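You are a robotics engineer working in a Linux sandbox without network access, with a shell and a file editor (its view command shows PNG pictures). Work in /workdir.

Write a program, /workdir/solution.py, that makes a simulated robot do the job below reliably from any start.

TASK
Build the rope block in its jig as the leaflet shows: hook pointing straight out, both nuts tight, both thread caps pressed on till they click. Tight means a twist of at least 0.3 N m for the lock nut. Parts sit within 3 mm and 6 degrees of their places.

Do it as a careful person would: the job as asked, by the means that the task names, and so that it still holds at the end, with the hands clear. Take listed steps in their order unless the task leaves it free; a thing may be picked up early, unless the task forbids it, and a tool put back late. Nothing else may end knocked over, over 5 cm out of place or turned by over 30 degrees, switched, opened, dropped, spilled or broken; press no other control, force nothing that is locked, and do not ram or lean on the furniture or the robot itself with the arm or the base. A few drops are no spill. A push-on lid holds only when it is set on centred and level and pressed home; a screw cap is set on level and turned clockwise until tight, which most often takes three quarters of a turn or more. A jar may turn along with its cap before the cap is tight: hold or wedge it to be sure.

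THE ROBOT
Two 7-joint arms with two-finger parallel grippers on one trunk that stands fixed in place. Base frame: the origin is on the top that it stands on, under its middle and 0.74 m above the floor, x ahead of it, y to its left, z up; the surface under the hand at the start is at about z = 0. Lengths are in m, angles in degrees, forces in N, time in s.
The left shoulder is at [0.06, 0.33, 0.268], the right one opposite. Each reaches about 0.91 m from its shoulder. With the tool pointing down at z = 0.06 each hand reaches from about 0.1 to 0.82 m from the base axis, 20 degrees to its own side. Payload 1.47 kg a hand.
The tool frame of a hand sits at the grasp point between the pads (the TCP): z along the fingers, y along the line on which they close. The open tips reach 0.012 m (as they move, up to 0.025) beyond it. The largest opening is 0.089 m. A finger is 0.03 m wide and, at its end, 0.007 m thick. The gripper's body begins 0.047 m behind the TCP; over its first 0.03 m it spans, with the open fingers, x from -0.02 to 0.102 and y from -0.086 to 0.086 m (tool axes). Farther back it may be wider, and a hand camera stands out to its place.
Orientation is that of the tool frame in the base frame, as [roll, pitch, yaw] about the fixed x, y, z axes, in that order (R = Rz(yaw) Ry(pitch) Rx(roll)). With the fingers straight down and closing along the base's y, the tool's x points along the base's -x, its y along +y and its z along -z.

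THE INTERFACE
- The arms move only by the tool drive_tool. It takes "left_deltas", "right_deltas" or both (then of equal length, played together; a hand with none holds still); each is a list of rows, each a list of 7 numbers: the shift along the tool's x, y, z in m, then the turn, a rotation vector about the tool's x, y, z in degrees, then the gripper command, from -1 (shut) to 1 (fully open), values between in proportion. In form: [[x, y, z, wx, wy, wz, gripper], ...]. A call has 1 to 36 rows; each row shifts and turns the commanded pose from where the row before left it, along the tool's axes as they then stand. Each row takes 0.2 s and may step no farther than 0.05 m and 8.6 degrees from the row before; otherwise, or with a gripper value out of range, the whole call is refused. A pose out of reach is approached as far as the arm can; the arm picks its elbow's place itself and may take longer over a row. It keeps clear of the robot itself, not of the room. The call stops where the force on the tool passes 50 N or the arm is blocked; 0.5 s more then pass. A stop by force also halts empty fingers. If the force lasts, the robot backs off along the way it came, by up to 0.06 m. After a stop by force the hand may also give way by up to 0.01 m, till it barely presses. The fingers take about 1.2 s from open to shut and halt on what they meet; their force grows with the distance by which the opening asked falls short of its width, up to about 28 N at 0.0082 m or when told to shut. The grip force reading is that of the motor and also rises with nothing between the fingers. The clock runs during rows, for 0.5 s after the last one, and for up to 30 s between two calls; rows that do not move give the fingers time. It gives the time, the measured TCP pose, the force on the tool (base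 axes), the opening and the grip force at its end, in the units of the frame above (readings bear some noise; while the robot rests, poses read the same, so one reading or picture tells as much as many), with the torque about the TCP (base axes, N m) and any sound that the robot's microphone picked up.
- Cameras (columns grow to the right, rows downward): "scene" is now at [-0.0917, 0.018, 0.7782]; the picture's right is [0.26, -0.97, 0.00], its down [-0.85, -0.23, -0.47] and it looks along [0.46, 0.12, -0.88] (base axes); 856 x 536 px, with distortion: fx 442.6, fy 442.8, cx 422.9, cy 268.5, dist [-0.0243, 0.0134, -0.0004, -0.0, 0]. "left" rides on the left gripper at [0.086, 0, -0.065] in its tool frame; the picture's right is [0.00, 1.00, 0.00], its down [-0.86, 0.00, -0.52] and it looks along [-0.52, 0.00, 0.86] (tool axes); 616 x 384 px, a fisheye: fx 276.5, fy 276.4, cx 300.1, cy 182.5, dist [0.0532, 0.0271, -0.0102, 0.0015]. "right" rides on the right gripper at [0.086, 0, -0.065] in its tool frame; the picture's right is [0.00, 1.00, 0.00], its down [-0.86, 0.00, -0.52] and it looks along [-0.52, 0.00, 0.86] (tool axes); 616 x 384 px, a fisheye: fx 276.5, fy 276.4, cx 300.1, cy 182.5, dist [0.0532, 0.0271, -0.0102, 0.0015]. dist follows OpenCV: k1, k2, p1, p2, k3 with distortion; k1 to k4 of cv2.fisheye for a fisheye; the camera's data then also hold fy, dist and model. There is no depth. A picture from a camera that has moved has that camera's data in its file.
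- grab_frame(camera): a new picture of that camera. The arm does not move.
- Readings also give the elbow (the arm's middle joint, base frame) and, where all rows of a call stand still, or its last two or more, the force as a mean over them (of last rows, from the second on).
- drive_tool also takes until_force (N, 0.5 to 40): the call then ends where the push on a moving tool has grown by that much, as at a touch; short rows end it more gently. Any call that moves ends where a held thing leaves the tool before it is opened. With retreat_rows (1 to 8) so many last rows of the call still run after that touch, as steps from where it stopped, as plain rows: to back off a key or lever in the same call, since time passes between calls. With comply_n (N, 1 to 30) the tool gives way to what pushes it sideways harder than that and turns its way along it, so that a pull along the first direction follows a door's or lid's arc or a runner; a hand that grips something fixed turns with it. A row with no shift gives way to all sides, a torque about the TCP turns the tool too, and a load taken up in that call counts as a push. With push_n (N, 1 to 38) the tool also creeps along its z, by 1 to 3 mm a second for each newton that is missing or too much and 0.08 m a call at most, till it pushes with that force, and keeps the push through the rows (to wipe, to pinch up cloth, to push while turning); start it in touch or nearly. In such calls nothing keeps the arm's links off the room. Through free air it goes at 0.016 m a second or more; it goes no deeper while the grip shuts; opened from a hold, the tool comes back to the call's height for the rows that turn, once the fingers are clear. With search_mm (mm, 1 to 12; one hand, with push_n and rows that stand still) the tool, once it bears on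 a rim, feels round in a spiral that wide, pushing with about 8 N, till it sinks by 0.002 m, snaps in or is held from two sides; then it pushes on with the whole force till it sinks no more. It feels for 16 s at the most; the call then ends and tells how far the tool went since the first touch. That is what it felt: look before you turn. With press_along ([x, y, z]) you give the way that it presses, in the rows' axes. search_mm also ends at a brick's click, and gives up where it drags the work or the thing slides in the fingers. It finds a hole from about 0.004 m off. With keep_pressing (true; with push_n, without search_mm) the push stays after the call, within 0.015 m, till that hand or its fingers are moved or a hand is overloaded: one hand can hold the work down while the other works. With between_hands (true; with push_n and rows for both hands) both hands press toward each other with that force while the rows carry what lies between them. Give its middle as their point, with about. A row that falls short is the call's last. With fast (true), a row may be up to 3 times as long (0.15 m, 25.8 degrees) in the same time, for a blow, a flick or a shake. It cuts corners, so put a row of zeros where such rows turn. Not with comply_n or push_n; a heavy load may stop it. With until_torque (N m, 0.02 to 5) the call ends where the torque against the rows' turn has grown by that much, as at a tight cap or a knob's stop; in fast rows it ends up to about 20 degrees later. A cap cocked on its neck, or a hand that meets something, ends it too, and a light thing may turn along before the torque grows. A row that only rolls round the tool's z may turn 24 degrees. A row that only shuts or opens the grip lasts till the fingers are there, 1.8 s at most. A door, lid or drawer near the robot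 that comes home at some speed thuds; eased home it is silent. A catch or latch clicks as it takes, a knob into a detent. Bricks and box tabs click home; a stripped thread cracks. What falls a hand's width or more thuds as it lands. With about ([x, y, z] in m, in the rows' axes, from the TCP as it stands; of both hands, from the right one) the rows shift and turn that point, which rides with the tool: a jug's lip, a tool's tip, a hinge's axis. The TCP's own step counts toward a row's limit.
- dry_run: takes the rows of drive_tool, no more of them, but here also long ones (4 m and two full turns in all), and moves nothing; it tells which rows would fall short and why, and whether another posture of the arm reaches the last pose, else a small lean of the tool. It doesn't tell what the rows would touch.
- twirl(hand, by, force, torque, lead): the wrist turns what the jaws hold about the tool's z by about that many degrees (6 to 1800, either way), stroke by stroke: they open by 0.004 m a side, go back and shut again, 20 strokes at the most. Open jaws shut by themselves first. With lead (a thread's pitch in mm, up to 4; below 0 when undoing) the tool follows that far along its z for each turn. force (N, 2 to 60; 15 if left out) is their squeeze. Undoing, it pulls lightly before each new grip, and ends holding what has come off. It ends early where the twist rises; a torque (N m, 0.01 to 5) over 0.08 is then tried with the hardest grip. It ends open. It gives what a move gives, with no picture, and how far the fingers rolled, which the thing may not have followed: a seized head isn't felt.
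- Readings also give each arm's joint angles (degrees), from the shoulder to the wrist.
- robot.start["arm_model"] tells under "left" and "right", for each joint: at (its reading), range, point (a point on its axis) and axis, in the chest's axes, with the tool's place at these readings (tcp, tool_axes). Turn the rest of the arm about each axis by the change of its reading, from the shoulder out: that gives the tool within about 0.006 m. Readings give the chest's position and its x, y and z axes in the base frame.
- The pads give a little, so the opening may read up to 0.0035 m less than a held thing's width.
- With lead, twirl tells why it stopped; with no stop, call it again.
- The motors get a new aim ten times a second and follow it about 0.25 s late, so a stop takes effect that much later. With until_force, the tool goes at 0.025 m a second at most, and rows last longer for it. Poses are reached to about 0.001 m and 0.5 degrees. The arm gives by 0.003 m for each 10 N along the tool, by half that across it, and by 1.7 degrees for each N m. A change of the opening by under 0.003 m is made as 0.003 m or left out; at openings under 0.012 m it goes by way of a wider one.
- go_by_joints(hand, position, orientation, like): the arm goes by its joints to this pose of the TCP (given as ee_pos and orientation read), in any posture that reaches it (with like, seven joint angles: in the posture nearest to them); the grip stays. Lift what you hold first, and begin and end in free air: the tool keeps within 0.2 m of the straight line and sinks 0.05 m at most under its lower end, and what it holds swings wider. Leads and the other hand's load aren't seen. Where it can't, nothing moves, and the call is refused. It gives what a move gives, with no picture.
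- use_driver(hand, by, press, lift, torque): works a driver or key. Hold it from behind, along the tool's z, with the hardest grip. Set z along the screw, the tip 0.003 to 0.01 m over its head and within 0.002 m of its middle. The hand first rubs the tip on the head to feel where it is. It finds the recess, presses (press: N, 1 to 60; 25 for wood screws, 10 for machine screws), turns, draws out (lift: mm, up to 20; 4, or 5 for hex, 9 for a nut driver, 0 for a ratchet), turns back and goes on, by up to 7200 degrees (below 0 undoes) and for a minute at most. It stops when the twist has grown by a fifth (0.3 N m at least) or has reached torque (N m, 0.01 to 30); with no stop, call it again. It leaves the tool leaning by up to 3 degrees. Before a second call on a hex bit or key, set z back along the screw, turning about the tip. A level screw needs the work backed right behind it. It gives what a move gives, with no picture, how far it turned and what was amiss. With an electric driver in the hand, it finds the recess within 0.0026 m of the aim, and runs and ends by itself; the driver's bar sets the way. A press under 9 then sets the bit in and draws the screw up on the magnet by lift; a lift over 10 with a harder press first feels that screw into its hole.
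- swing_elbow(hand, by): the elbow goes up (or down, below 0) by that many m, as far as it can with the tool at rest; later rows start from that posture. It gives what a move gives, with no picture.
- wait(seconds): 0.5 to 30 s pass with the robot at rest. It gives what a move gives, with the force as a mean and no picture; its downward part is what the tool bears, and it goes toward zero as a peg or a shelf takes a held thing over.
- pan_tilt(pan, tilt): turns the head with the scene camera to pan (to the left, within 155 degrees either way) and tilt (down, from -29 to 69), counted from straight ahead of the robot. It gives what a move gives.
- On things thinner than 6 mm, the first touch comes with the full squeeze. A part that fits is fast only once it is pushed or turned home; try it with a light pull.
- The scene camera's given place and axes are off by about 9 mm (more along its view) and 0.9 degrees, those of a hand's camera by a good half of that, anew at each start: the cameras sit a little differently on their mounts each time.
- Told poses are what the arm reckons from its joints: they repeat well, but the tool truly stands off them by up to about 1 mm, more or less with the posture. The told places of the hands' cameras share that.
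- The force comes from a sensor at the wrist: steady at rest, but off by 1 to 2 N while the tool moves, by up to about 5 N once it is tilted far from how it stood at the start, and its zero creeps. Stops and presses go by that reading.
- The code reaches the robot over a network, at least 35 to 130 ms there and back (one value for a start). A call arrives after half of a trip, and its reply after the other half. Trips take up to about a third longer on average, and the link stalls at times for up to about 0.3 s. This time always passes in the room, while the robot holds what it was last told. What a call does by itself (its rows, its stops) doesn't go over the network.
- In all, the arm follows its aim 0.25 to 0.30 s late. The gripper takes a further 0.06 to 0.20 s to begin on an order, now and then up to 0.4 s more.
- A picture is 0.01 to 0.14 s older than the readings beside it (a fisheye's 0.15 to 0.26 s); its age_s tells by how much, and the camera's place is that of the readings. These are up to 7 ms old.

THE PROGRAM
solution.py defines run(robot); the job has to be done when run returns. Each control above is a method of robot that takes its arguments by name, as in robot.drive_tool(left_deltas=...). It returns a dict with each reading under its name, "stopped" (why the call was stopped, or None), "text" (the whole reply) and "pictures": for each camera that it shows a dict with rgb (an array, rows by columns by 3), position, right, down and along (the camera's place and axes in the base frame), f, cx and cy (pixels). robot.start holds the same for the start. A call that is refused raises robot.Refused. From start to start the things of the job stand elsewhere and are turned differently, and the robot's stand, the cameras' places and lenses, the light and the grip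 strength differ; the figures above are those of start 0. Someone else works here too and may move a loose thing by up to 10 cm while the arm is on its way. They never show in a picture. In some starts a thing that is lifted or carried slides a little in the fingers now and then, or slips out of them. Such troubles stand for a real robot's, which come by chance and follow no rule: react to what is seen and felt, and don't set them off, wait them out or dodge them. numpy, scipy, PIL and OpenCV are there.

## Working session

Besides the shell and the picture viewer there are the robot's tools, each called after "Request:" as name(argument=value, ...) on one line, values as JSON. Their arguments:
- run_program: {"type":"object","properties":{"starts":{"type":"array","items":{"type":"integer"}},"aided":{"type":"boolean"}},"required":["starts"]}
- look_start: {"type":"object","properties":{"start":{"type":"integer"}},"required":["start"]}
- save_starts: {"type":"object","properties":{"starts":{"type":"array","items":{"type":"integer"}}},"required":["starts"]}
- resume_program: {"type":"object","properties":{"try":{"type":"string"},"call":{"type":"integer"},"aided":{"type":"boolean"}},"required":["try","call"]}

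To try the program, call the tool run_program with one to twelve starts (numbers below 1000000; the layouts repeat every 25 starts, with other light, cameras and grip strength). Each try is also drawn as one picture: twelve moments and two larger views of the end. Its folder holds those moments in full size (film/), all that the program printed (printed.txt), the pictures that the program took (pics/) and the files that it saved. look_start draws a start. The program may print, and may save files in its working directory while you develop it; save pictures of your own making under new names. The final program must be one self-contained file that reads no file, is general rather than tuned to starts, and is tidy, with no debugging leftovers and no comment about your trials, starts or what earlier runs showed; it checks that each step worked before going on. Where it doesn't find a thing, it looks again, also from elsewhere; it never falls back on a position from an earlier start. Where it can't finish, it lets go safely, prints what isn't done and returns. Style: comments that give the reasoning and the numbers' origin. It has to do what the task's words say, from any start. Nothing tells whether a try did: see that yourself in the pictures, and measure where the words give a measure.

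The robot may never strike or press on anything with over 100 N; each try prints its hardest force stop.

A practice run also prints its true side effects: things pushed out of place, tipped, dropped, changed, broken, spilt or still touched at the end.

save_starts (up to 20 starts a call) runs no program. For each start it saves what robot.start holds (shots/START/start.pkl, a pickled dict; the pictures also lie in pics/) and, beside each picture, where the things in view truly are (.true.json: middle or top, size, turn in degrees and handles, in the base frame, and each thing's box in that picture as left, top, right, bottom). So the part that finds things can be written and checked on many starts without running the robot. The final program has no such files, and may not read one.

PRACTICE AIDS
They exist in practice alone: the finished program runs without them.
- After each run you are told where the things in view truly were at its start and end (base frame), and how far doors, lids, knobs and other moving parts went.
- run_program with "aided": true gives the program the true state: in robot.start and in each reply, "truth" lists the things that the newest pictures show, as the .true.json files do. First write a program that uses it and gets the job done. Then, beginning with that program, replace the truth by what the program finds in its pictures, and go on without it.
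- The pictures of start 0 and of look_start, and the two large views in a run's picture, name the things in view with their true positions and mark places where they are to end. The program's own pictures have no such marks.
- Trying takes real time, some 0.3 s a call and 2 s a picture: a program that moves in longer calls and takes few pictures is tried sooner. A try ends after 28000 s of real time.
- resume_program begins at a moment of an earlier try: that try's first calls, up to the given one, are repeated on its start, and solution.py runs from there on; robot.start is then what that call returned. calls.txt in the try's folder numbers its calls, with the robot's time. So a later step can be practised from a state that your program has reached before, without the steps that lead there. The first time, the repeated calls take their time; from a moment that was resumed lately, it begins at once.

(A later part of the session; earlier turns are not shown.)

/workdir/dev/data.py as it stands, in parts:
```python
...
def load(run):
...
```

View /workdir/runs/049_start1119/film.png

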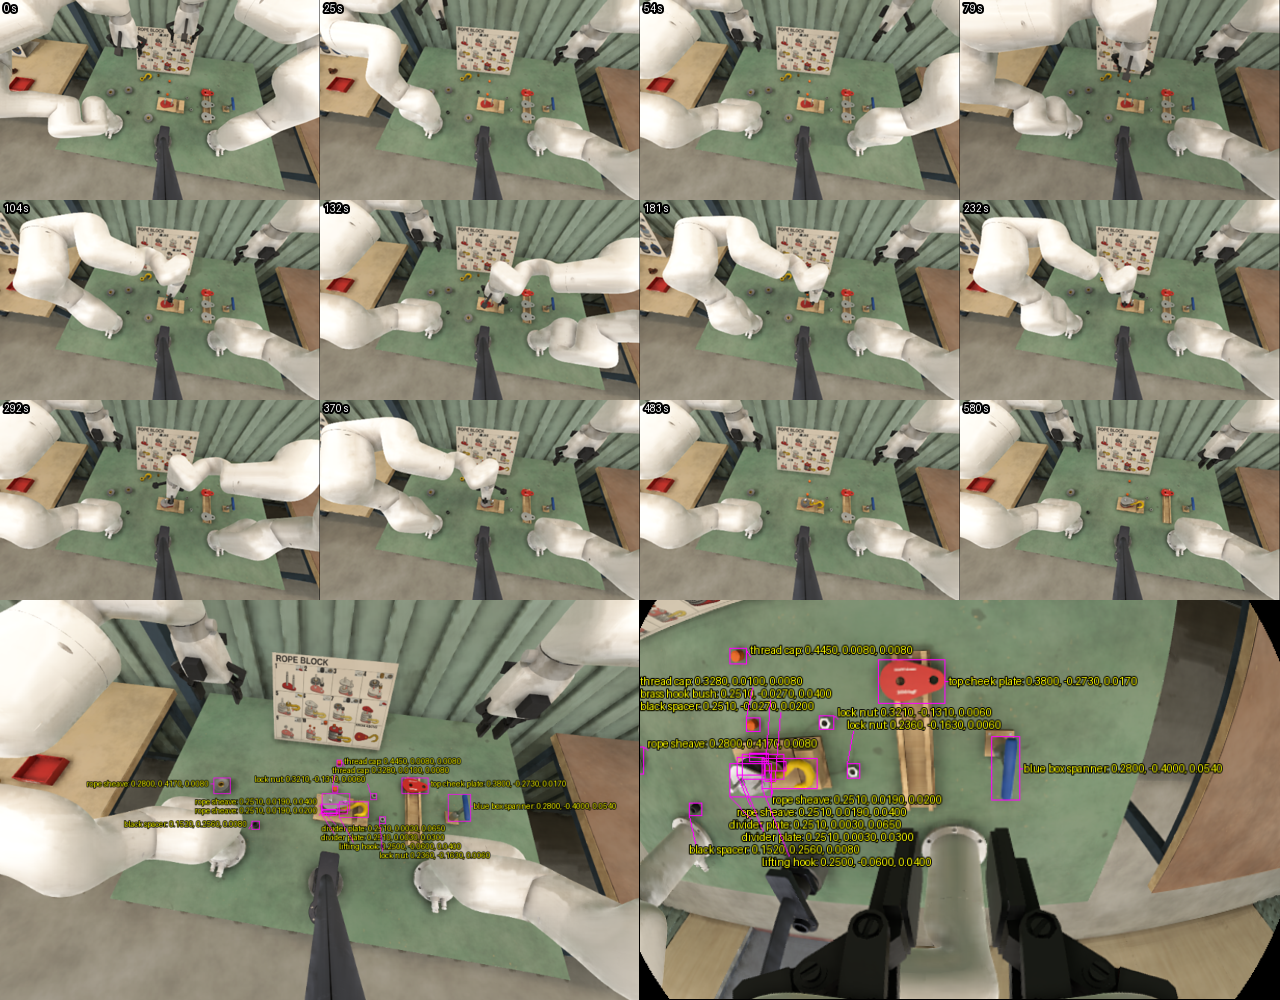

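```bash
cd /workdir; cat runs/049_start1119/pics/401_right.json; echo; ls runs/049_start1119/film; cat > solution.py <<'EOF'
import sys; sys.path.insert(0,'/workdir/dev')
import pickle
def run(robot):
    s=robot.start
    print({k:v for k,v in s.items() if k.startswith('right') or k in('stopped','time')})
    for cam in('right','scene'):
        r=robot.grab_frame(camera=cam)
        print([t for t in r['truth'] if 'divider' in t['name'] or 'pinned' in t['name']])
EOF
python3 - <<'EOF'
import cv2,numpy as np
ims=[cv2.imread(f'/workdir/runs/049_start1119/pics/{n}_right.png') for n in('378','387','397','401')]
cv2.imwrite('/tmp/m_a.png',np.vstack([np.hstack(ims[:2]),np.hstack(ims[2:])]))
EOF
```

```text
{"position": [0.1912, 0.0767, 0.2214], "right": [1.0, 0.004, -0.0001], "down": [0.0035, -0.857, 0.5152], "along": [0.002, -0.5152, -0.8571], "f": 276.5, "cx": 300.1, "cy": 182.5, "fy": 276.4, "dist": [0.0532, 0.0271, -0.0102, 0.0015], "model": "fisheye", "age_s": 0.234}
00_0s.png
01_25s.png
02_54s.png
03_79s.png
04_104s.png
05_132s.png
06_181s.png
07_232s.png
08_292s.png
09_370s.png
10_483s.png
11_580s.png
```

Request:
resume_program(try="049_start1119", call=377, aided=true)

```text
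start 1119: the program ran to its end; ended at 551 s after 2 calls; force stops 0; side effects: none; picture: runs/050_start1119/film.png
truly, at the start (base frame, m): rope sheave middle [0.28, 0.417, 0.008], turned 75.0 degrees; rope sheave middle [0.134, 0.112, 0.008], turned -157.0 degrees; rope sheave middle [0.319, 0.295, 0.008], turned 153.0 degrees; divider plate middle [0.2, -0.273, 0.016], turned -90.0 degrees; black spacer middle [0.338, 0.078, 0.008], turned 48.0 degrees; divider plate middle [0.29, -0.273, 0.016], turned -90.0 degrees; black spacer middle [0.152, 0.256, 0.008], turned 96.0 degrees; top cheek plate middle [0.38, -0.273, 0.017], turned -90.0 degrees; brass hook bush middle [0.485, 0.099, 0.008], turned 142.0 degrees; lifting hook middle [0.453, 0.192, 0.008], turned -51.0 degrees; lock nut middle [0.236, -0.163, 0.006], turned -50.0 degrees; thread cap middle [0.445, 0.008, 0.008], turned -2.0 degrees; lock nut middle [0.321, -0.131, 0.006], turned -65.0 degrees; thread cap middle [0.328, 0.01, 0.008], turned 43.0 degrees; block leaflet middle [0.621, 0.07, 0.133], turned -89.0 degrees; pinned cheek plate middle [0.25, 0.004, 0.051], turned -90.0 degrees
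truly, at the end (base frame, m): rope sheave middle [0.28, 0.417, 0.008], turned 75.0 degrees; rope sheave middle [0.25, 0.021, 0.02], turned -171.0 degrees; rope sheave middle [0.25, 0.022, 0.04], turned 78.0 degrees; divider plate middle [0.25, 0.006, 0.066], turned -90.0 degrees; black spacer middle [0.25, -0.025, 0.02], turned -19.0 degrees; divider plate middle [0.251, 0.006, 0.03], turned -90.0 degrees; black spacer middle [0.152, 0.256, 0.008], turned 96.0 degrees; top cheek plate middle [0.38, -0.273, 0.017], turned -90.0 degrees; brass hook bush middle [0.25, -0.025, 0.04], turned -158.0 degrees; lifting hook middle [0.25, -0.059, 0.04], turned -94.0 degrees; lock nut middle [0.236, -0.163, 0.006], turned -50.0 degrees; thread cap middle [0.445, 0.008, 0.008], turned -2.0 degrees; lock nut middle [0.321, -0.131, 0.006], turned -65.0 degrees; thread cap middle [0.328, 0.01, 0.008], turned 43.0 degrees; pinned cheek plate middle [0.25, 0.005, 0.051], turned -90.0 degrees; block leaflet middle [0.621, 0.07, 0.133], turned -89.0 degrees
{'stopped': None, 'time': 551.3, 'right_ee_pos': [0.2503, 0.023, 0.1397], 'right_orientation': [-180.0, 0.1, 90.5], 'right_ft_force': [-0.4, -0.2, -0.3], 'right_moment': [0.03, -0.07, 0.01], 'right_grip_width': 0.072, 'right_gripper_force': 0.0, 'right_joint angles': [49.5, -5.9, 12.1, 139.0, 1.6, 46.9, -30.0], 'right_elbow': [0.0648, -0.3069, 0.5648], "right joints allow a turn about the tool's z of": [210.0, -140.0]}
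[{'name': 'divider plate', 'centre': [0.25, 0.006, 0.066], 'size': [0.09, 0.058, 0.004], 'yaw': -90.0, 'tilt': 11, 'foot_top_z': [0.056, 0.077]}, {'name': 'divider plate', 'centre': [0.251, 0.006, 0.03], 'size': [0.09, 0.058, 0.004], 'yaw': -90.0, 'tilt': 0, 'foot_top_z': [0.028, 0.032]}, {'name': 'pinned cheek plate', 'centre': [0.25, 0.005, 0.051], 'size': [0.09, 0.058, 0.09], 'yaw': -90.0, 'tilt': 0, 'foot_top_z': [0.006, 0.096]}]
[{'name': 'divider plate', 'centre': [0.25, 0.006, 0.066], 'size': [0.09, 0.058, 0.004], 'yaw': -90.0, 'tilt': 11, 'foot_top_z': [0.056, 0.077]}, {'name': 'divider plate', 'centre': [0.251, 0.006, 0.03], 'size': [0.09, 0.058, 0.004], 'yaw': -90.0, 'tilt': 0, 'foot_top_z': [0.028, 0.032]}, {'name': 'pinned cheek plate', 'centre': [0.25, 0.005, 0.051], 'size': [0.09, 0.058, 0.09], 'yaw': -90.0, 'tilt': 0, 'foot_top_z': [0.006, 0.096]}]
```

View /tmp/m_a.png

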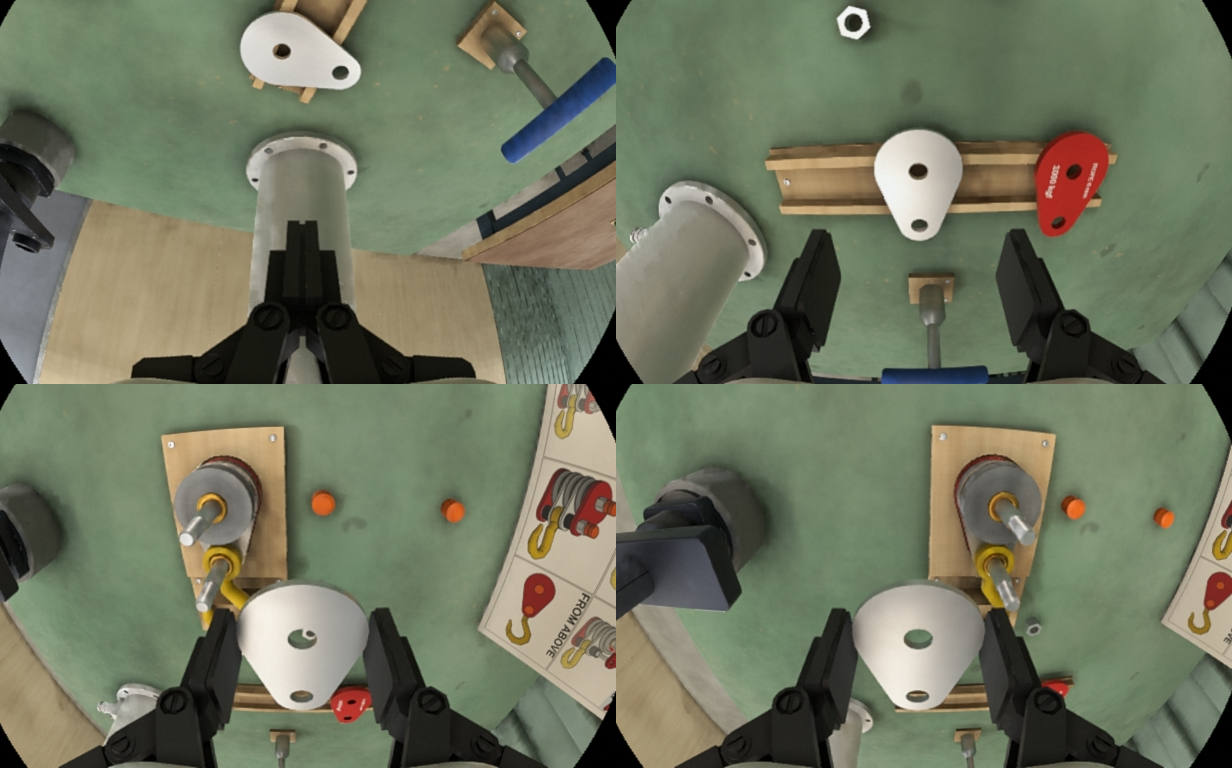

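```bash
cd /workdir; python3 - <<'EOF'
import cv2,numpy as np,glob,json
fs=sorted(glob.glob('runs/049_start1116/pics/*_left.png')+glob.glob('runs/049_start1116/pics/*_right.png'))
calls=[l.split() for l in open('runs/049_start1116/calls.txt')]
g=[c for c in calls if c[3]=='grab_frame']
fs=[f for f in fs if '000_' not in f]
print(len(fs),len(g))
for f,c in list(zip(fs,g))[-36:]:
    j=json.load(open(f[:-3]+'json')); print(f[-13:],c[0],c[1],j['position'],np.round(j['along'],2))
ims=[]
for f,c in list(zip(fs,g))[-30:-14]:
    im=cv2.resize(cv2.imread(f),(462,288)); cv2.putText(im,f[-13:-4]+' '+c[0],(3,16),0,.6,(0,255,255),2); ims.append(im)
cv2.imwrite('/tmp/m_a.png',np.vstack([np.hstack(ims[i:i+4]) for i in range(0,16,4)]))
EOF
```

```text
83 83
307_right.png 267 406.9 [0.524, 0.0891, 0.2264] [-0.42 -0.29 -0.86]
311_right.png 271 410.0 [0.5919, -0.0095, 0.2257] [-0.43 -0.3  -0.85]
325_right.png 284 436.4 [0.5228, 0.0313, 0.2152] [-0.43 -0.3  -0.85]
/334_left.png 292 447.8 [0.8126, 0.0672, 0.1944] [-0.32 -0.08 -0.95]
/338_left.png 296 451.8 [0.7892, 0.0463, 0.1854] [-0.42  0.01 -0.91]
/354_left.png 311 472.0 [0.6164, 0.2329, 0.3039] [ 0.22 -0.47 -0.86]
/361_left.png 318 481.9 [0.7884, 0.0377, 0.1851] [-0.43  0.02 -0.9 ]
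/370_left.png 327 493.5 [0.481, 0.0605, 0.2314] [-0.42  0.   -0.91]
/375_left.png 331 496.6 [0.4807, -0.0598, 0.2312] [-0.42  0.   -0.91]
/390_left.png 346 521.9 [0.4864, -0.0004, 0.2151] [-0.51 -0.   -0.86]
399_right.png 354 536.5 [0.3598, 0.1415, 0.1696] [-0.26 -0.45 -0.86]
408_right.png 363 548.1 [0.5344, 0.0598, 0.2295] [-0.52  0.   -0.86]
413_right.png 367 551.2 [0.5332, -0.0597, 0.2291] [-0.52  0.   -0.86]
422_right.png 376 569.0 [0.5335, -0.0004, 0.2144] [-0.52  0.   -0.86]
432_right.png 385 587.8 [0.2454, -0.2066, 0.1727] [-0.68 -0.39 -0.63]
454_right.png 405 621.8 [0.3872, -0.0662, 0.1639] [-0.4  -0.33 -0.86]
463_right.png 414 633.5 [0.4873, -0.0603, 0.224] [-0.52 -0.   -0.86]
467_right.png 418 636.6 [0.4879, 0.0602, 0.224] [-0.52 -0.   -0.86]
477_right.png 427 654.4 [0.4882, -0.0007, 0.2148] [-0.52  0.   -0.86]
/485_left.png 435 667.0 [0.7944, 0.1253, 0.1748] [-0.52  0.02 -0.86]
/494_left.png 444 678.7 [0.488, 0.06, 0.2201] [-0.52  0.   -0.86]
/498_left.png 448 681.9 [0.4869, -0.0594, 0.2203] [-0.52 -0.   -0.86]
/507_left.png 456 696.7 [0.488, -0.0001, 0.2138] [-0.52  0.   -0.86]
/514_left.png 463 706.8 [0.393, 0.2094, 0.1843] [-0.   -0.33 -0.94]
/532_left.png 480 730.7 [0.5631, 0.093, 0.1664] [-0.38  0.34 -0.86]
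/541_left.png 489 741.3 [0.4875, 0.0592, 0.2248] [-0.52  0.   -0.86]
/545_left.png 493 744.5 [0.4865, -0.0602, 0.2253] [-0.51 -0.   -0.86]
/553_left.png 501 756.1 [0.4874, -0.0001, 0.2145] [-0.52  0.   -0.86]
597_right.png 540 974.5 [0.1515, 0.2612, 0.2098] [-0.14  0.08 -0.99]
619_right.png 561 1016.6 [0.2175, 0.1575, 0.1785] [-0.43  0.74 -0.51]
626_right.png 568 1030.2 [0.2061, 0.0579, 0.3049] [-0.32  0.41 -0.86]
/634_left.png 575 1040.7 [0.494, 0.0532, 0.5655] [-0.19 -0.54 -0.82]
/637_left.png 577 1042.1 [0.494, 0.0532, 0.5655] [-0.19 -0.54 -0.82]
/643_left.png 583 1055.4 [0.0802, 0.1094, 0.1771] [ 0.    0.86 -0.51]
653_right.png 592 1078.8 [0.2063, 0.0579, 0.3052] [-0.32  0.4  -0.86]
/662_left.png 601 1098.9 [0.0801, 0.1095, 0.1775] [-0.    0.86 -0.51]
```

View /tmp/m_a.png

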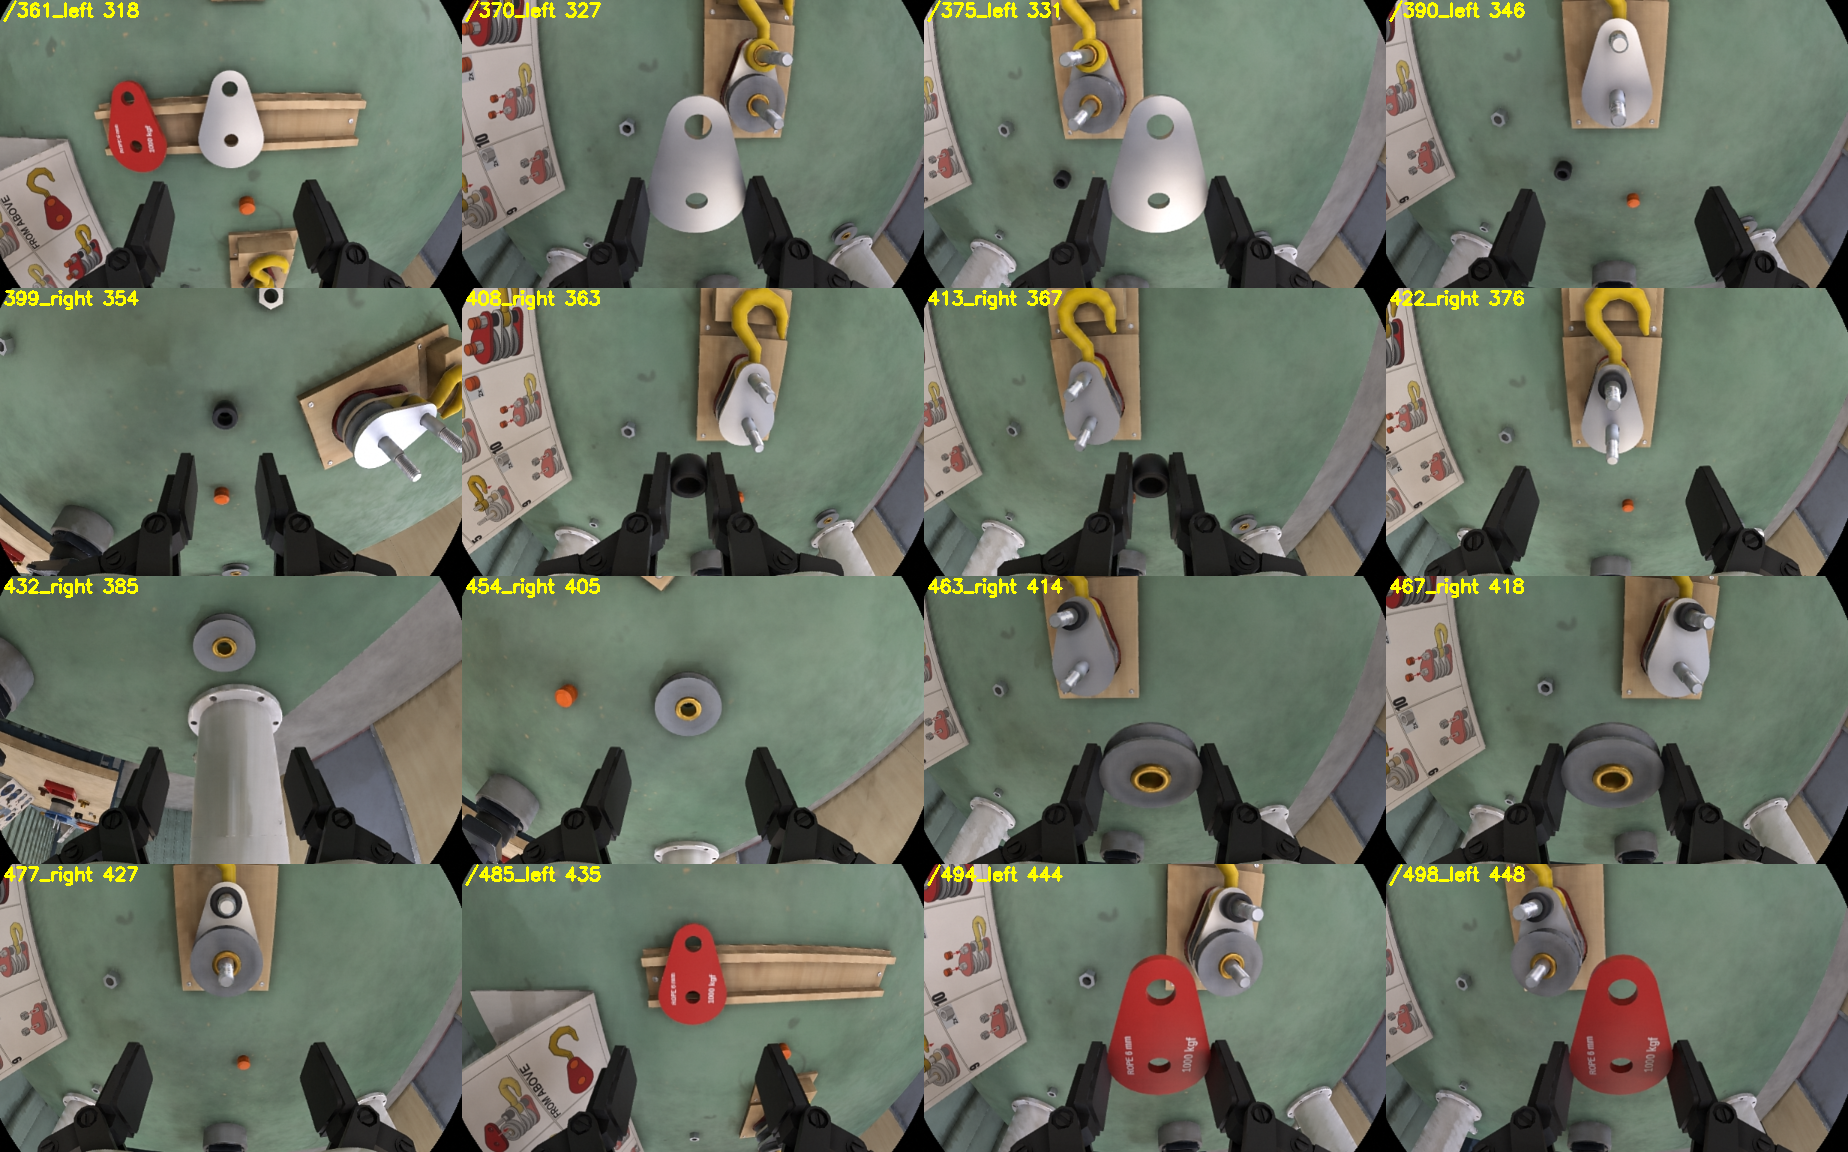

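```bash
cd /workdir; python3 - <<'EOF'
import cv2,numpy as np,glob,json
fs=sorted(glob.glob('runs/049_start1116/pics/*_left.png')+glob.glob('runs/049_start1116/pics/*_right.png'))
ims=[]
for f in fs[-8:]:
    im=cv2.resize(cv2.imread(f),(462,288)); cv2.putText(im,f[-13:-4],(3,16),0,.6,(0,255,255),2); ims.append(im)
cv2.imwrite('/tmp/m_a.png',np.vstack([np.hstack(ims[i:i+4]) for i in range(0,8,4)]))
EOF
sed -n '531,627p' runs/049_start1116/calls.txt | awk '{printf "%s %s %s; ",$1,$2,$4}'
```

```text
531 954.1 go_by_joints; 532 958.6 go_by_joints; 533 958.7 dry_run; 534 963.9 go_by_joints; 535 965.2 go_by_joints; 536 968.8 go_by_joints; 537 968.9 dry_run; 538 973.3 drive_tool; 539 974.4 wait; 540 974.5 grab_frame; 541 975.0 dry_run; 542 977.2 drive_tool; 543 979.1 drive_tool; 544 980.7 drive_tool; 545 982.3 drive_tool; 546 983.7 drive_tool; 547 983.8 dry_run; 548 984.8 drive_tool; 549 985.1 dry_run; 550 987.8 drive_tool; 551 990.2 go_by_joints; 552 992.4 go_by_joints; 553 998.7 go_by_joints; 554 998.8 dry_run; 555 1006.5 go_by_joints; 556 1008.6 go_by_joints; 557 1012.2 go_by_joints; 558 1012.4 dry_run; 559 1015.4 drive_tool; 560 1016.5 wait; 561 1016.6 grab_frame; 562 1021.5 dry_run; 563 1025.3 drive_tool; 564 1026.3 go_by_joints; 565 1026.4 dry_run; 566 1029.0 drive_tool; 567 1030.1 wait; 568 1030.2 grab_frame; 569 1030.7 dry_run; 570 1032.5 drive_tool; 571 1035.9 go_by_joints; 572 1037.3 go_by_joints; 573 1039.4 go_by_joints; 574 1040.6 wait; 575 1040.7 grab_frame; 576 1042.0 wait; 577 1042.1 grab_frame; 578 1044.8 go_by_joints; 579 1049.9 go_by_joints; 580 1050.0 dry_run; 581 1054.2 drive_tool; 582 1055.3 wait; 583 1055.4 grab_frame; 584 1060.2 dry_run; 585 1064.5 drive_tool; 586 1069.4 go_by_joints; 587 1071.5 go_by_joints; 588 1075.7 go_by_joints; 589 1075.8 dry_run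; 590 1077.6 drive_tool; 591 1078.7 wait; 592 1078.8 grab_frame; 593 1079.2 dry_run; 594 1081.1 drive_tool; 595 1084.4 go_by_joints; 596 1086.6 go_by_joints; 597 1093.4 go_by_joints; 598 1093.5 dry_run; 599 1097.7 drive_tool; 600 1098.8 wait; 601 1098.9 grab_frame; 602 1103.7 dry_run; 603 1107.9 drive_tool; 604 1111.4 go_by_joints; 605 1113.9 go_by_joints; 606 1115.2 go_by_joints; 607 1116.2 go_by_joints; 608 1118.0 go_by_joints; 609 1119.7 go_by_joints; 610 1120.8 go_by_joints; 611 1121.8 go_by_joints; 612 1123.9 go_by_joints; 613 1126.1 go_by_joints; 614 1127.3 go_by_joints; 615 1128.5 go_by_joints; 616 1129.6 go_by_joints; 617 1130.6 go_by_joints; 618 1131.6 go_by_joints; 619 1132.9 go_by_joints; 620 1134.0 go_by_joints; 621 1135.3 go_by_joints; 622 1136.5 go_by_joints; 623 1138.2 go_by_joints; 624 1139.3 go_by_joints; 625 1140.6 go_by_joints; 626 1142.1 drive_tool; 627 1143.2 go_by_joints; 
```

View /tmp/m_a.png

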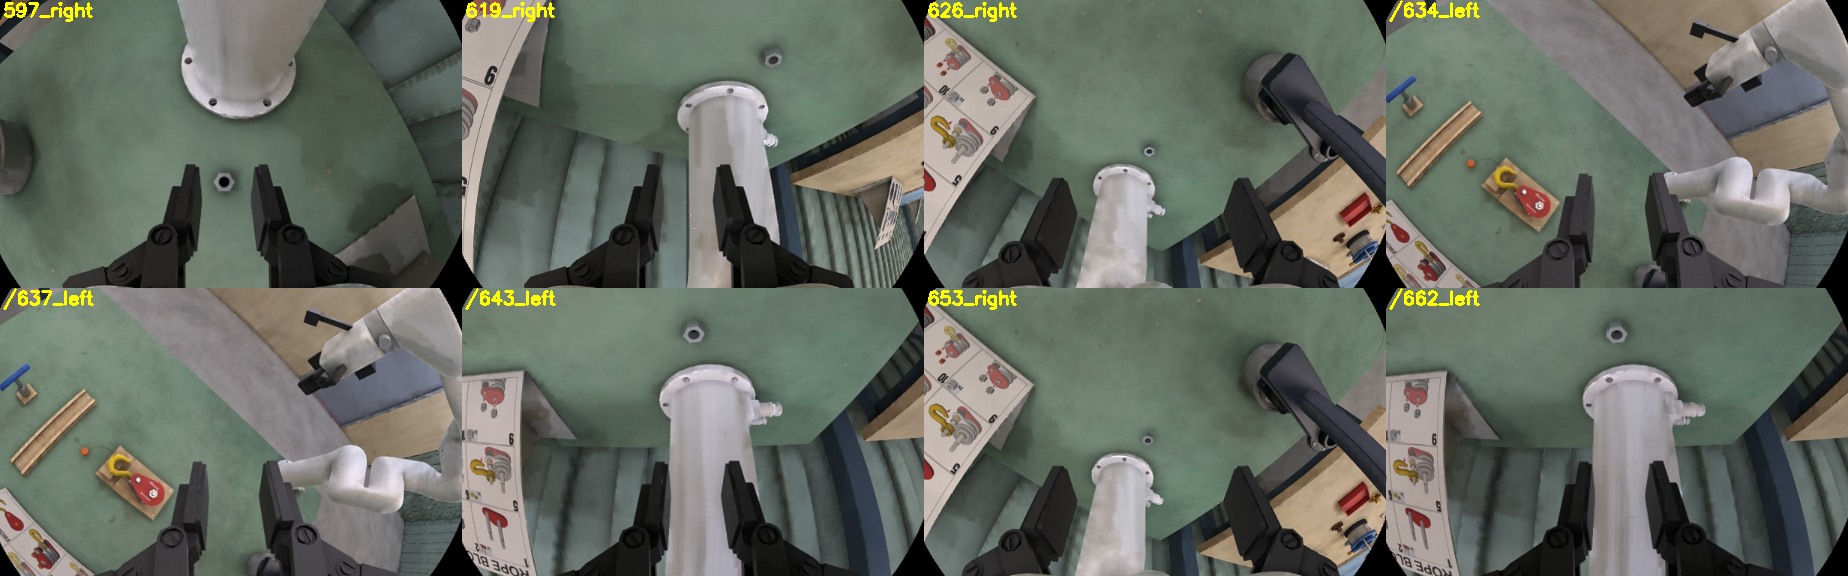

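```bash
cd /workdir; ls; ls src dev; wc -l src/*.py; cat src/a_head.py src/c_hand.py
```

```text
dev
pics
runs
shots
solution.py
src
start0
dev:
__pycache__
cal0.py
cam0.py
cand_049.py
cl.py
data.py
devsol.py
e1.py
e2.py
e3.py
e30.py
e31.py
e32.py
ed.py
good_041.py
lay.py
lib0.py
lib1.py
mk.py
mont.py
p1.py
p2.py
p3.py
prog.py
rec.py
res.py
rs.py
rv.py
stack1.py
t1.py
t10.py
t11.py
t12.py
t13.py
t14.py
t15.py
t16.py
t17.py
t18.py
t19.py
t2.py
t20.py
t21.py
t22.py
t23.py
t24.py
t25.py
t26.py
t27.py
t28.py
t29.py
t3.py
t30.py
t31.py
t32.py
t33.py
t34.py
t35.py
t36.py
t37.py
t38.py
t39.py
t4.py
t40.py
t41.py
t42.py
t43.py
t44.py
t45.py
t46.py
t47.py
t48.py
t49.py
t5.py
t50.py
t6.py
t60.py
t61.py
t62.py
t63.py
t64.py
t65.py
t7.py
t8.py
t9.py
view.py
wrap.py
x1.py

src:
a_head.py
b_view.py
c_hand.py
d_parts.py
e_find.py
f_bench.py
g_move.py
h_job.py
    90 src/a_head.py
   159 src/b_view.py
   219 src/c_hand.py
   217 src/d_parts.py
   226 src/e_find.py
   228 src/f_bench.py
   193 src/g_move.py
   779 src/h_job.py
  2111 total
"""Builds the rope block in its jig, in the leaflet's order.

The hand cameras map the table from above and are then calibrated on the jig's pinned plate.
Each part is found by its colours, measured by its edges from close by, gripped, measured again
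in the fingers and lowered over its pin by feel. A picture then has to show it there. The nuts
are run down and tightened with the fingers, the caps pressed on until they click. A part that
has moved, slipped or toppled is sought anew and, if need be, turned the right way up.

Lengths are in metres, angles in degrees and forces in newtons.
"""

import contextlib
import copy
import functools
import itertools
import math
from dataclasses import dataclass

import cv2
import numpy as np
from scipy.optimize import least_squares
from scipy.spatial.transform import Rotation


class Trouble(Exception):
    """A step did not work out; the message says what was seen or felt."""


class Stuck(Exception):
    """The job cannot be finished, and another try would not help."""


# --------------------------------------------------------------------------
# Frames. A pose is a pair (place, axes) of a 3-vector and a 3 x 3 matrix.
# --------------------------------------------------------------------------

UP = np.array([0.0, 0.0, 1.0])


def wrap(angle, period=360.0):
    return (angle + period / 2) % period - period / 2


def heading(angle):
    return np.array([math.cos(math.radians(angle)), math.sin(math.radians(angle))])


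def bearing(vector):
    return math.degrees(math.atan2(vector[1], vector[0]))


def turn(axis, angle):
    return Rotation.from_euler(axis, angle, degrees=True).as_matrix()


def flat_pose(xy, z, yaw=0.0):
    return np.array([xy[0], xy[1], z], float), turn("z", yaw)


def compose(a, b):
    return a[0] + a[1] @ b[0], a[1] @ b[1]


def invert(pose):
    return -pose[1].T @ pose[0], pose[1].T


def apply(pose, points):
    return np.asarray(points, float) @ pose[1].T + pose[0]


def raised(pose, height):
    return pose[0] + height * UP, pose[1]


def backed(pose, distance):
    return pose[0] - distance * pose[1][:, 2], pose[1]


def tool_axes(yaw, lean=0.0):
    """Fingers down, the hand camera looking toward `yaw`.

    A positive lean swings the fingers that way too, which lowers the camera's side.
    """
    return turn("z", yaw) @ turn("y", -lean) @ np.diag([-1.0, 1.0, -1.0])


def yaw_and_lean(axes):
    yaw = bearing(axes[:, 1]) - 90.0
    return yaw, math.degrees(math.atan2(axes[:2, 2] @ heading(yaw), -axes[2, 2]))


# --------------------------------------------------------------------------
# One arm
# --------------------------------------------------------------------------

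FULL_OPENING = 0.089
HIGH = 0.35          # clears the leaflet (0.265) even if a move by the joints sinks by 0.05


def tip_reach(opening):
    """How far the fingertips stand beyond the TCP; they swing on an arc (felt on the table)."""
    return float(np.interp(opening, [0.0, 0.022, 0.033, 0.045, 0.056, 0.067, 0.089],
                           [0.0252, 0.0254, 0.025, 0.024, 0.022, 0.0198, 0.0124]))


class Hand:
    """Moves one arm, keeps track of its commanded pose and takes its pictures."""

    flip = 0        # see FlippedHand

    def __init__(self, robot, name):
        self.robot, self.name, self.plain = robot, name, self
        self.side = 1 if name == "left" else -1
        self.reply = robot.start
        self.shoulder = (np.array(robot.start["chest position"])
                         + np.array(robot.start["arm_model"][name]["point"][0]))
        self.aim = self.pose()
        self.opening = self.reading("grip_width")
        picture = robot.start["pictures"][name]
        axes = np.column_stack([picture[key] for key in ("right", "down", "along")])
        told = np.array(picture["position"], float), Rotation.from_matrix(axes).as_matrix()
        self.mount = compose(invert(self.aim), told)      # the camera in the tool's frame
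        self.table_hue = (-0.15, -0.22)                   # log of red and of blue over green

    def reading(self, key):
        return self.reply[f"{self.name}_{key}"]

    def pose(self):
        return (np.array(self.reading("ee_pos"), float),
                Rotation.from_euler("xyz", self.reading("orientation"), degrees=True).as_matrix())

    def rows(self, poses):
        grip = float(np.clip(2 * self.opening / FULL_OPENING - 1, -1, 1))
        rows, before = [], self.aim
        for pose in poses:
            shift, axes = compose(invert(before), pose)
            rows.append([*map(float, shift),
                         *map(float, Rotation.from_matrix(axes).as_rotvec(degrees=True)), grip])
            before = pose
        return rows

    def line(self, goal, start=None, step=0.03):
        """Poses along a straight way, none farther apart than one row may go."""
        place, axes = start or self.aim
        twist = Rotation.from_matrix(axes.T @ goal[1]).as_rotvec(degrees=True)
        count = max(1, math.ceil(np.linalg.norm(goal[0] - place) / step),
                    math.ceil(np.linalg.norm(twist) / 8))
        return [(place + (goal[0] - place) * u,
                 axes @ Rotation.from_rotvec(twist * u, degrees=True).as_matrix())
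                for u in np.arange(1, count + 1) / count]

    def polar(self, pose):
        """Radius and azimuth about the shoulder, height, wrist roll and lean of a tool pose.

        The roll is 0 with the camera looking back at the shoulder; joint 7 follows it.
        """
        offset = pose[0][:2] - self.shoulder[:2]
        yaw, lean = yaw_and_lean(pose[1])
        return np.array([np.linalg.norm(offset), bearing(offset), pose[0][2],
                         wrap(yaw - bearing(offset) - 180), lean])

    def from_polar(self, radius, azimuth, z, roll, lean):
        xy = self.shoulder[:2] + radius * heading(azimuth)
        return np.array([*xy, z]), tool_axes(roll + azimuth + 180, lean)

    def arc(self, goal, start=None):
        """Poses along an arc round the shoulder, which never winds joint 7 past its ends."""
        a, b = self.polar(start or self.aim), self.polar(goal)
        d = b - a
        length = math.hypot(d[0], max(a[0], b[0]) * math.radians(d[1]), d[2])
        count = max(1, math.ceil(length / 0.035), math.ceil(math.hypot(d[1] + d[3], d[4]) / 8))
        return [self.from_polar(*(a + d * u)) for u in np.arange(1, count) / count] + [goal]

    def arm(self, pose, swing=0.0):
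        """Wrist and elbow for a tool pose, the elbow `swing` degrees aside; None if out of reach.

        The lengths are those of robot.start["arm_model"].
        """
        upper, fore, along = 0.2977, 0.3512, pose[1][:, 2]
        flange = pose[0] - 0.247 * along
        inward = np.cross(along, np.cross(self.shoulder - flange, along))
        wrist = flange + (-0.076 if self.flip else 0.076) * inward / np.linalg.norm(inward)
        length = np.linalg.norm(wrist - self.shoulder)
        if not 0.136 < length < 0.637:            # the folded and the stretched elbow
            return None
        line = (wrist - self.shoulder) / length
        aside = np.cross(UP, line) / np.linalg.norm(line[:2])
        out = (upper ** 2 + length ** 2 - fore ** 2) / (2 * length)
        radius = math.sqrt(upper ** 2 - out ** 2)
        cos, sin = heading(swing + 22 * self.flip * self.side)      # a flipped arm's elbow stands aside
        return wrist, self.shoulder + out * line + radius * (cos * np.cross(line, aside) + sin * aside)

    def reaches(self, pose):
        """Whether the pose is in reach with joint 7 (175 degrees either way) well within its range."""
        return abs(self.polar(pose)[3]) <= 158 and self.arm(pose) is not None

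    def posture(self, azimuth, roll):
        """Joint angles with the elbow straight above the arm; the right arm's mirror the left's."""
        return -self.side * azimuth, -25, 0, 135, 0, 70, self.side * roll

    def wrist_flipped(self):
        """Whether joint 5 is turned over; it also drifts there when the tool leans far outward."""
        return abs(self.reading("joint angles")[4]) > 90

    def can_follow(self, poses):
        """Asks the robot, which also knows its joints' ranges and its own body."""
        some = [poses[i] for i in np.unique(np.linspace(0, len(poses) - 1, 36).round().astype(int))]
        try:
            reply = self.robot.dry_run(**{f"{self.name}_deltas": self.rows(some)})
        except self.robot.Refused:
            return False
        return f"{self.name} hand would fall short" not in reply

    def follow(self, poses, rest=0, **options):
        """Drives through the poses. Returns why the robot stopped early, or None."""
        poses = list(poses) + [poses[-1]] * rest
        for first in range(0, len(poses), 36):
            part = poses[first:first + 36]
            try:
                self.reply = self.robot.drive_tool(**{f"{self.name}_deltas": self.rows(part)}, **options)
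            except self.robot.Refused as refusal:
                raise Trouble(f"the {self.name} arm's move was refused: {refusal}") from refusal
            before, self.aim = self.aim, part[-1]
            stopped = self.reply["stopped"]
            if stopped and "row's line" in stopped:       # a touch: the aim stays on the straight way
                way = self.aim[0] - before[0]
                share = (self.pose()[0] - before[0]) @ way / max(way @ way, 1e-12)
                self.aim = before[0] + share * way, self.aim[1]
            elif stopped or f"{self.name} hand out of reach" in self.reply["text"]:
                self.aim = self.pose()
            if stopped:
                return stopped
        return None

    def move(self, poses, rest=0):
        """A move through free air, which has to arrive."""
        stopped = self.follow(poses, rest)
        if not stopped and 0.002 < math.dist(self.pose()[0], poses[-1][0]) < 0.01:
            self.aim = self.pose()          # pushing has shifted the robot's aim from the one kept here
            stopped = self.follow(self.line(poses[-1]), rest)
        if stopped or math.dist(self.pose()[0], poses[-1][0]) > 0.004:
            self.aim = self.pose()
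            raise Trouble(f"the {self.name} arm did not arrive: {stopped or 'it fell short'}")

    def lift(self, z):
        if z > self.aim[0][2]:
            self.move(self.line(raised(self.aim, z - self.aim[0][2]), step=0.02))

    def lower(self, goal, force, step=0.004):
        """Goes down gently until the goal or a touch; returns the height still missing."""
        self.follow(self.line(goal, step=step), until_force=force)
        return self.pose()[0][2] - goal[0][2]

    def rub(self, poses, force):
        """Follows level poses while the robot keeps up a push downward."""
        level = [raised(pose, self.aim[0][2] - pose[0][2]) for pose in poses]
        self.follow(level, push_n=force, press_along=[float(v) for v in -self.aim[1][2]])
        self.aim = raised(self.aim, self.pose()[0][2] - self.aim[0][2])

    def grip(self, opening):
        """Opens or shuts the fingers where they are; returns the opening that they reach."""
        self.opening = opening
        self.follow([self.aim], rest=1)
        return self.reading("grip_width")

    def unfold(self, goal):
        """Goes to a high pose by the joints, which brings the arm into its posture."""
        _, azimuth, _, roll, _ = self.polar(goal)
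        try:
            self.reply = self.robot.go_by_joints(
                hand=self.name, position=[float(v) for v in goal[0]],
                orientation=[float(v) for v in Rotation.from_matrix(goal[1]).as_euler("xyz", degrees=True)],
                like=[float(v) for v in self.posture(azimuth, roll)])
        except self.robot.Refused:
            self.move(self.arc(goal))
            return
        self.aim = self.pose() if self.reply["stopped"] else goal
        if self.reply["stopped"]:
            raise Trouble(f"the {self.name} arm did not arrive: {self.reply['stopped']}")

    def twirl(self, by, lead):
        """Turns a nut clockwise, stroke by stroke; ends with the fingers open."""
        self.reply = self.robot.twirl(hand=self.name, by=by, lead=lead, torque=0.35, force=20)
        self.aim, self.opening = self.pose(), self.reading("grip_width")

    def look(self):
        self.reply = self.robot.wait(seconds=0.5)         # a picture is up to 0.26 s old
        return View(self, self.robot.grab_frame(camera=self.name)["pictures"][self.name])


class FlippedHand(Hand):
    """The same arm with joint 5 turned over, one way or the other (`flip` is 1 or -1).

    The wrist then stands beyond the tool instead of before it. So the arm reaches parts at
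    its own foot, for which the elbow could not fold far enough otherwise.
    """

    __slots__ = ("flip",)

    def __init__(self, hand, flip):
        self.__dict__, self.flip = hand.__dict__, flip        # all else is shared

    def reaches(self, pose):
        return self.flip * self.side * self.polar(pose)[3] >= -10 and super().reaches(pose)

    def posture(self, azimuth, roll):
        flip = self.flip
        return 60 * flip - self.side * azimuth, -12, -45 * flip, 104, 165 * flip, -85, self.side * roll - 160 * flip
```

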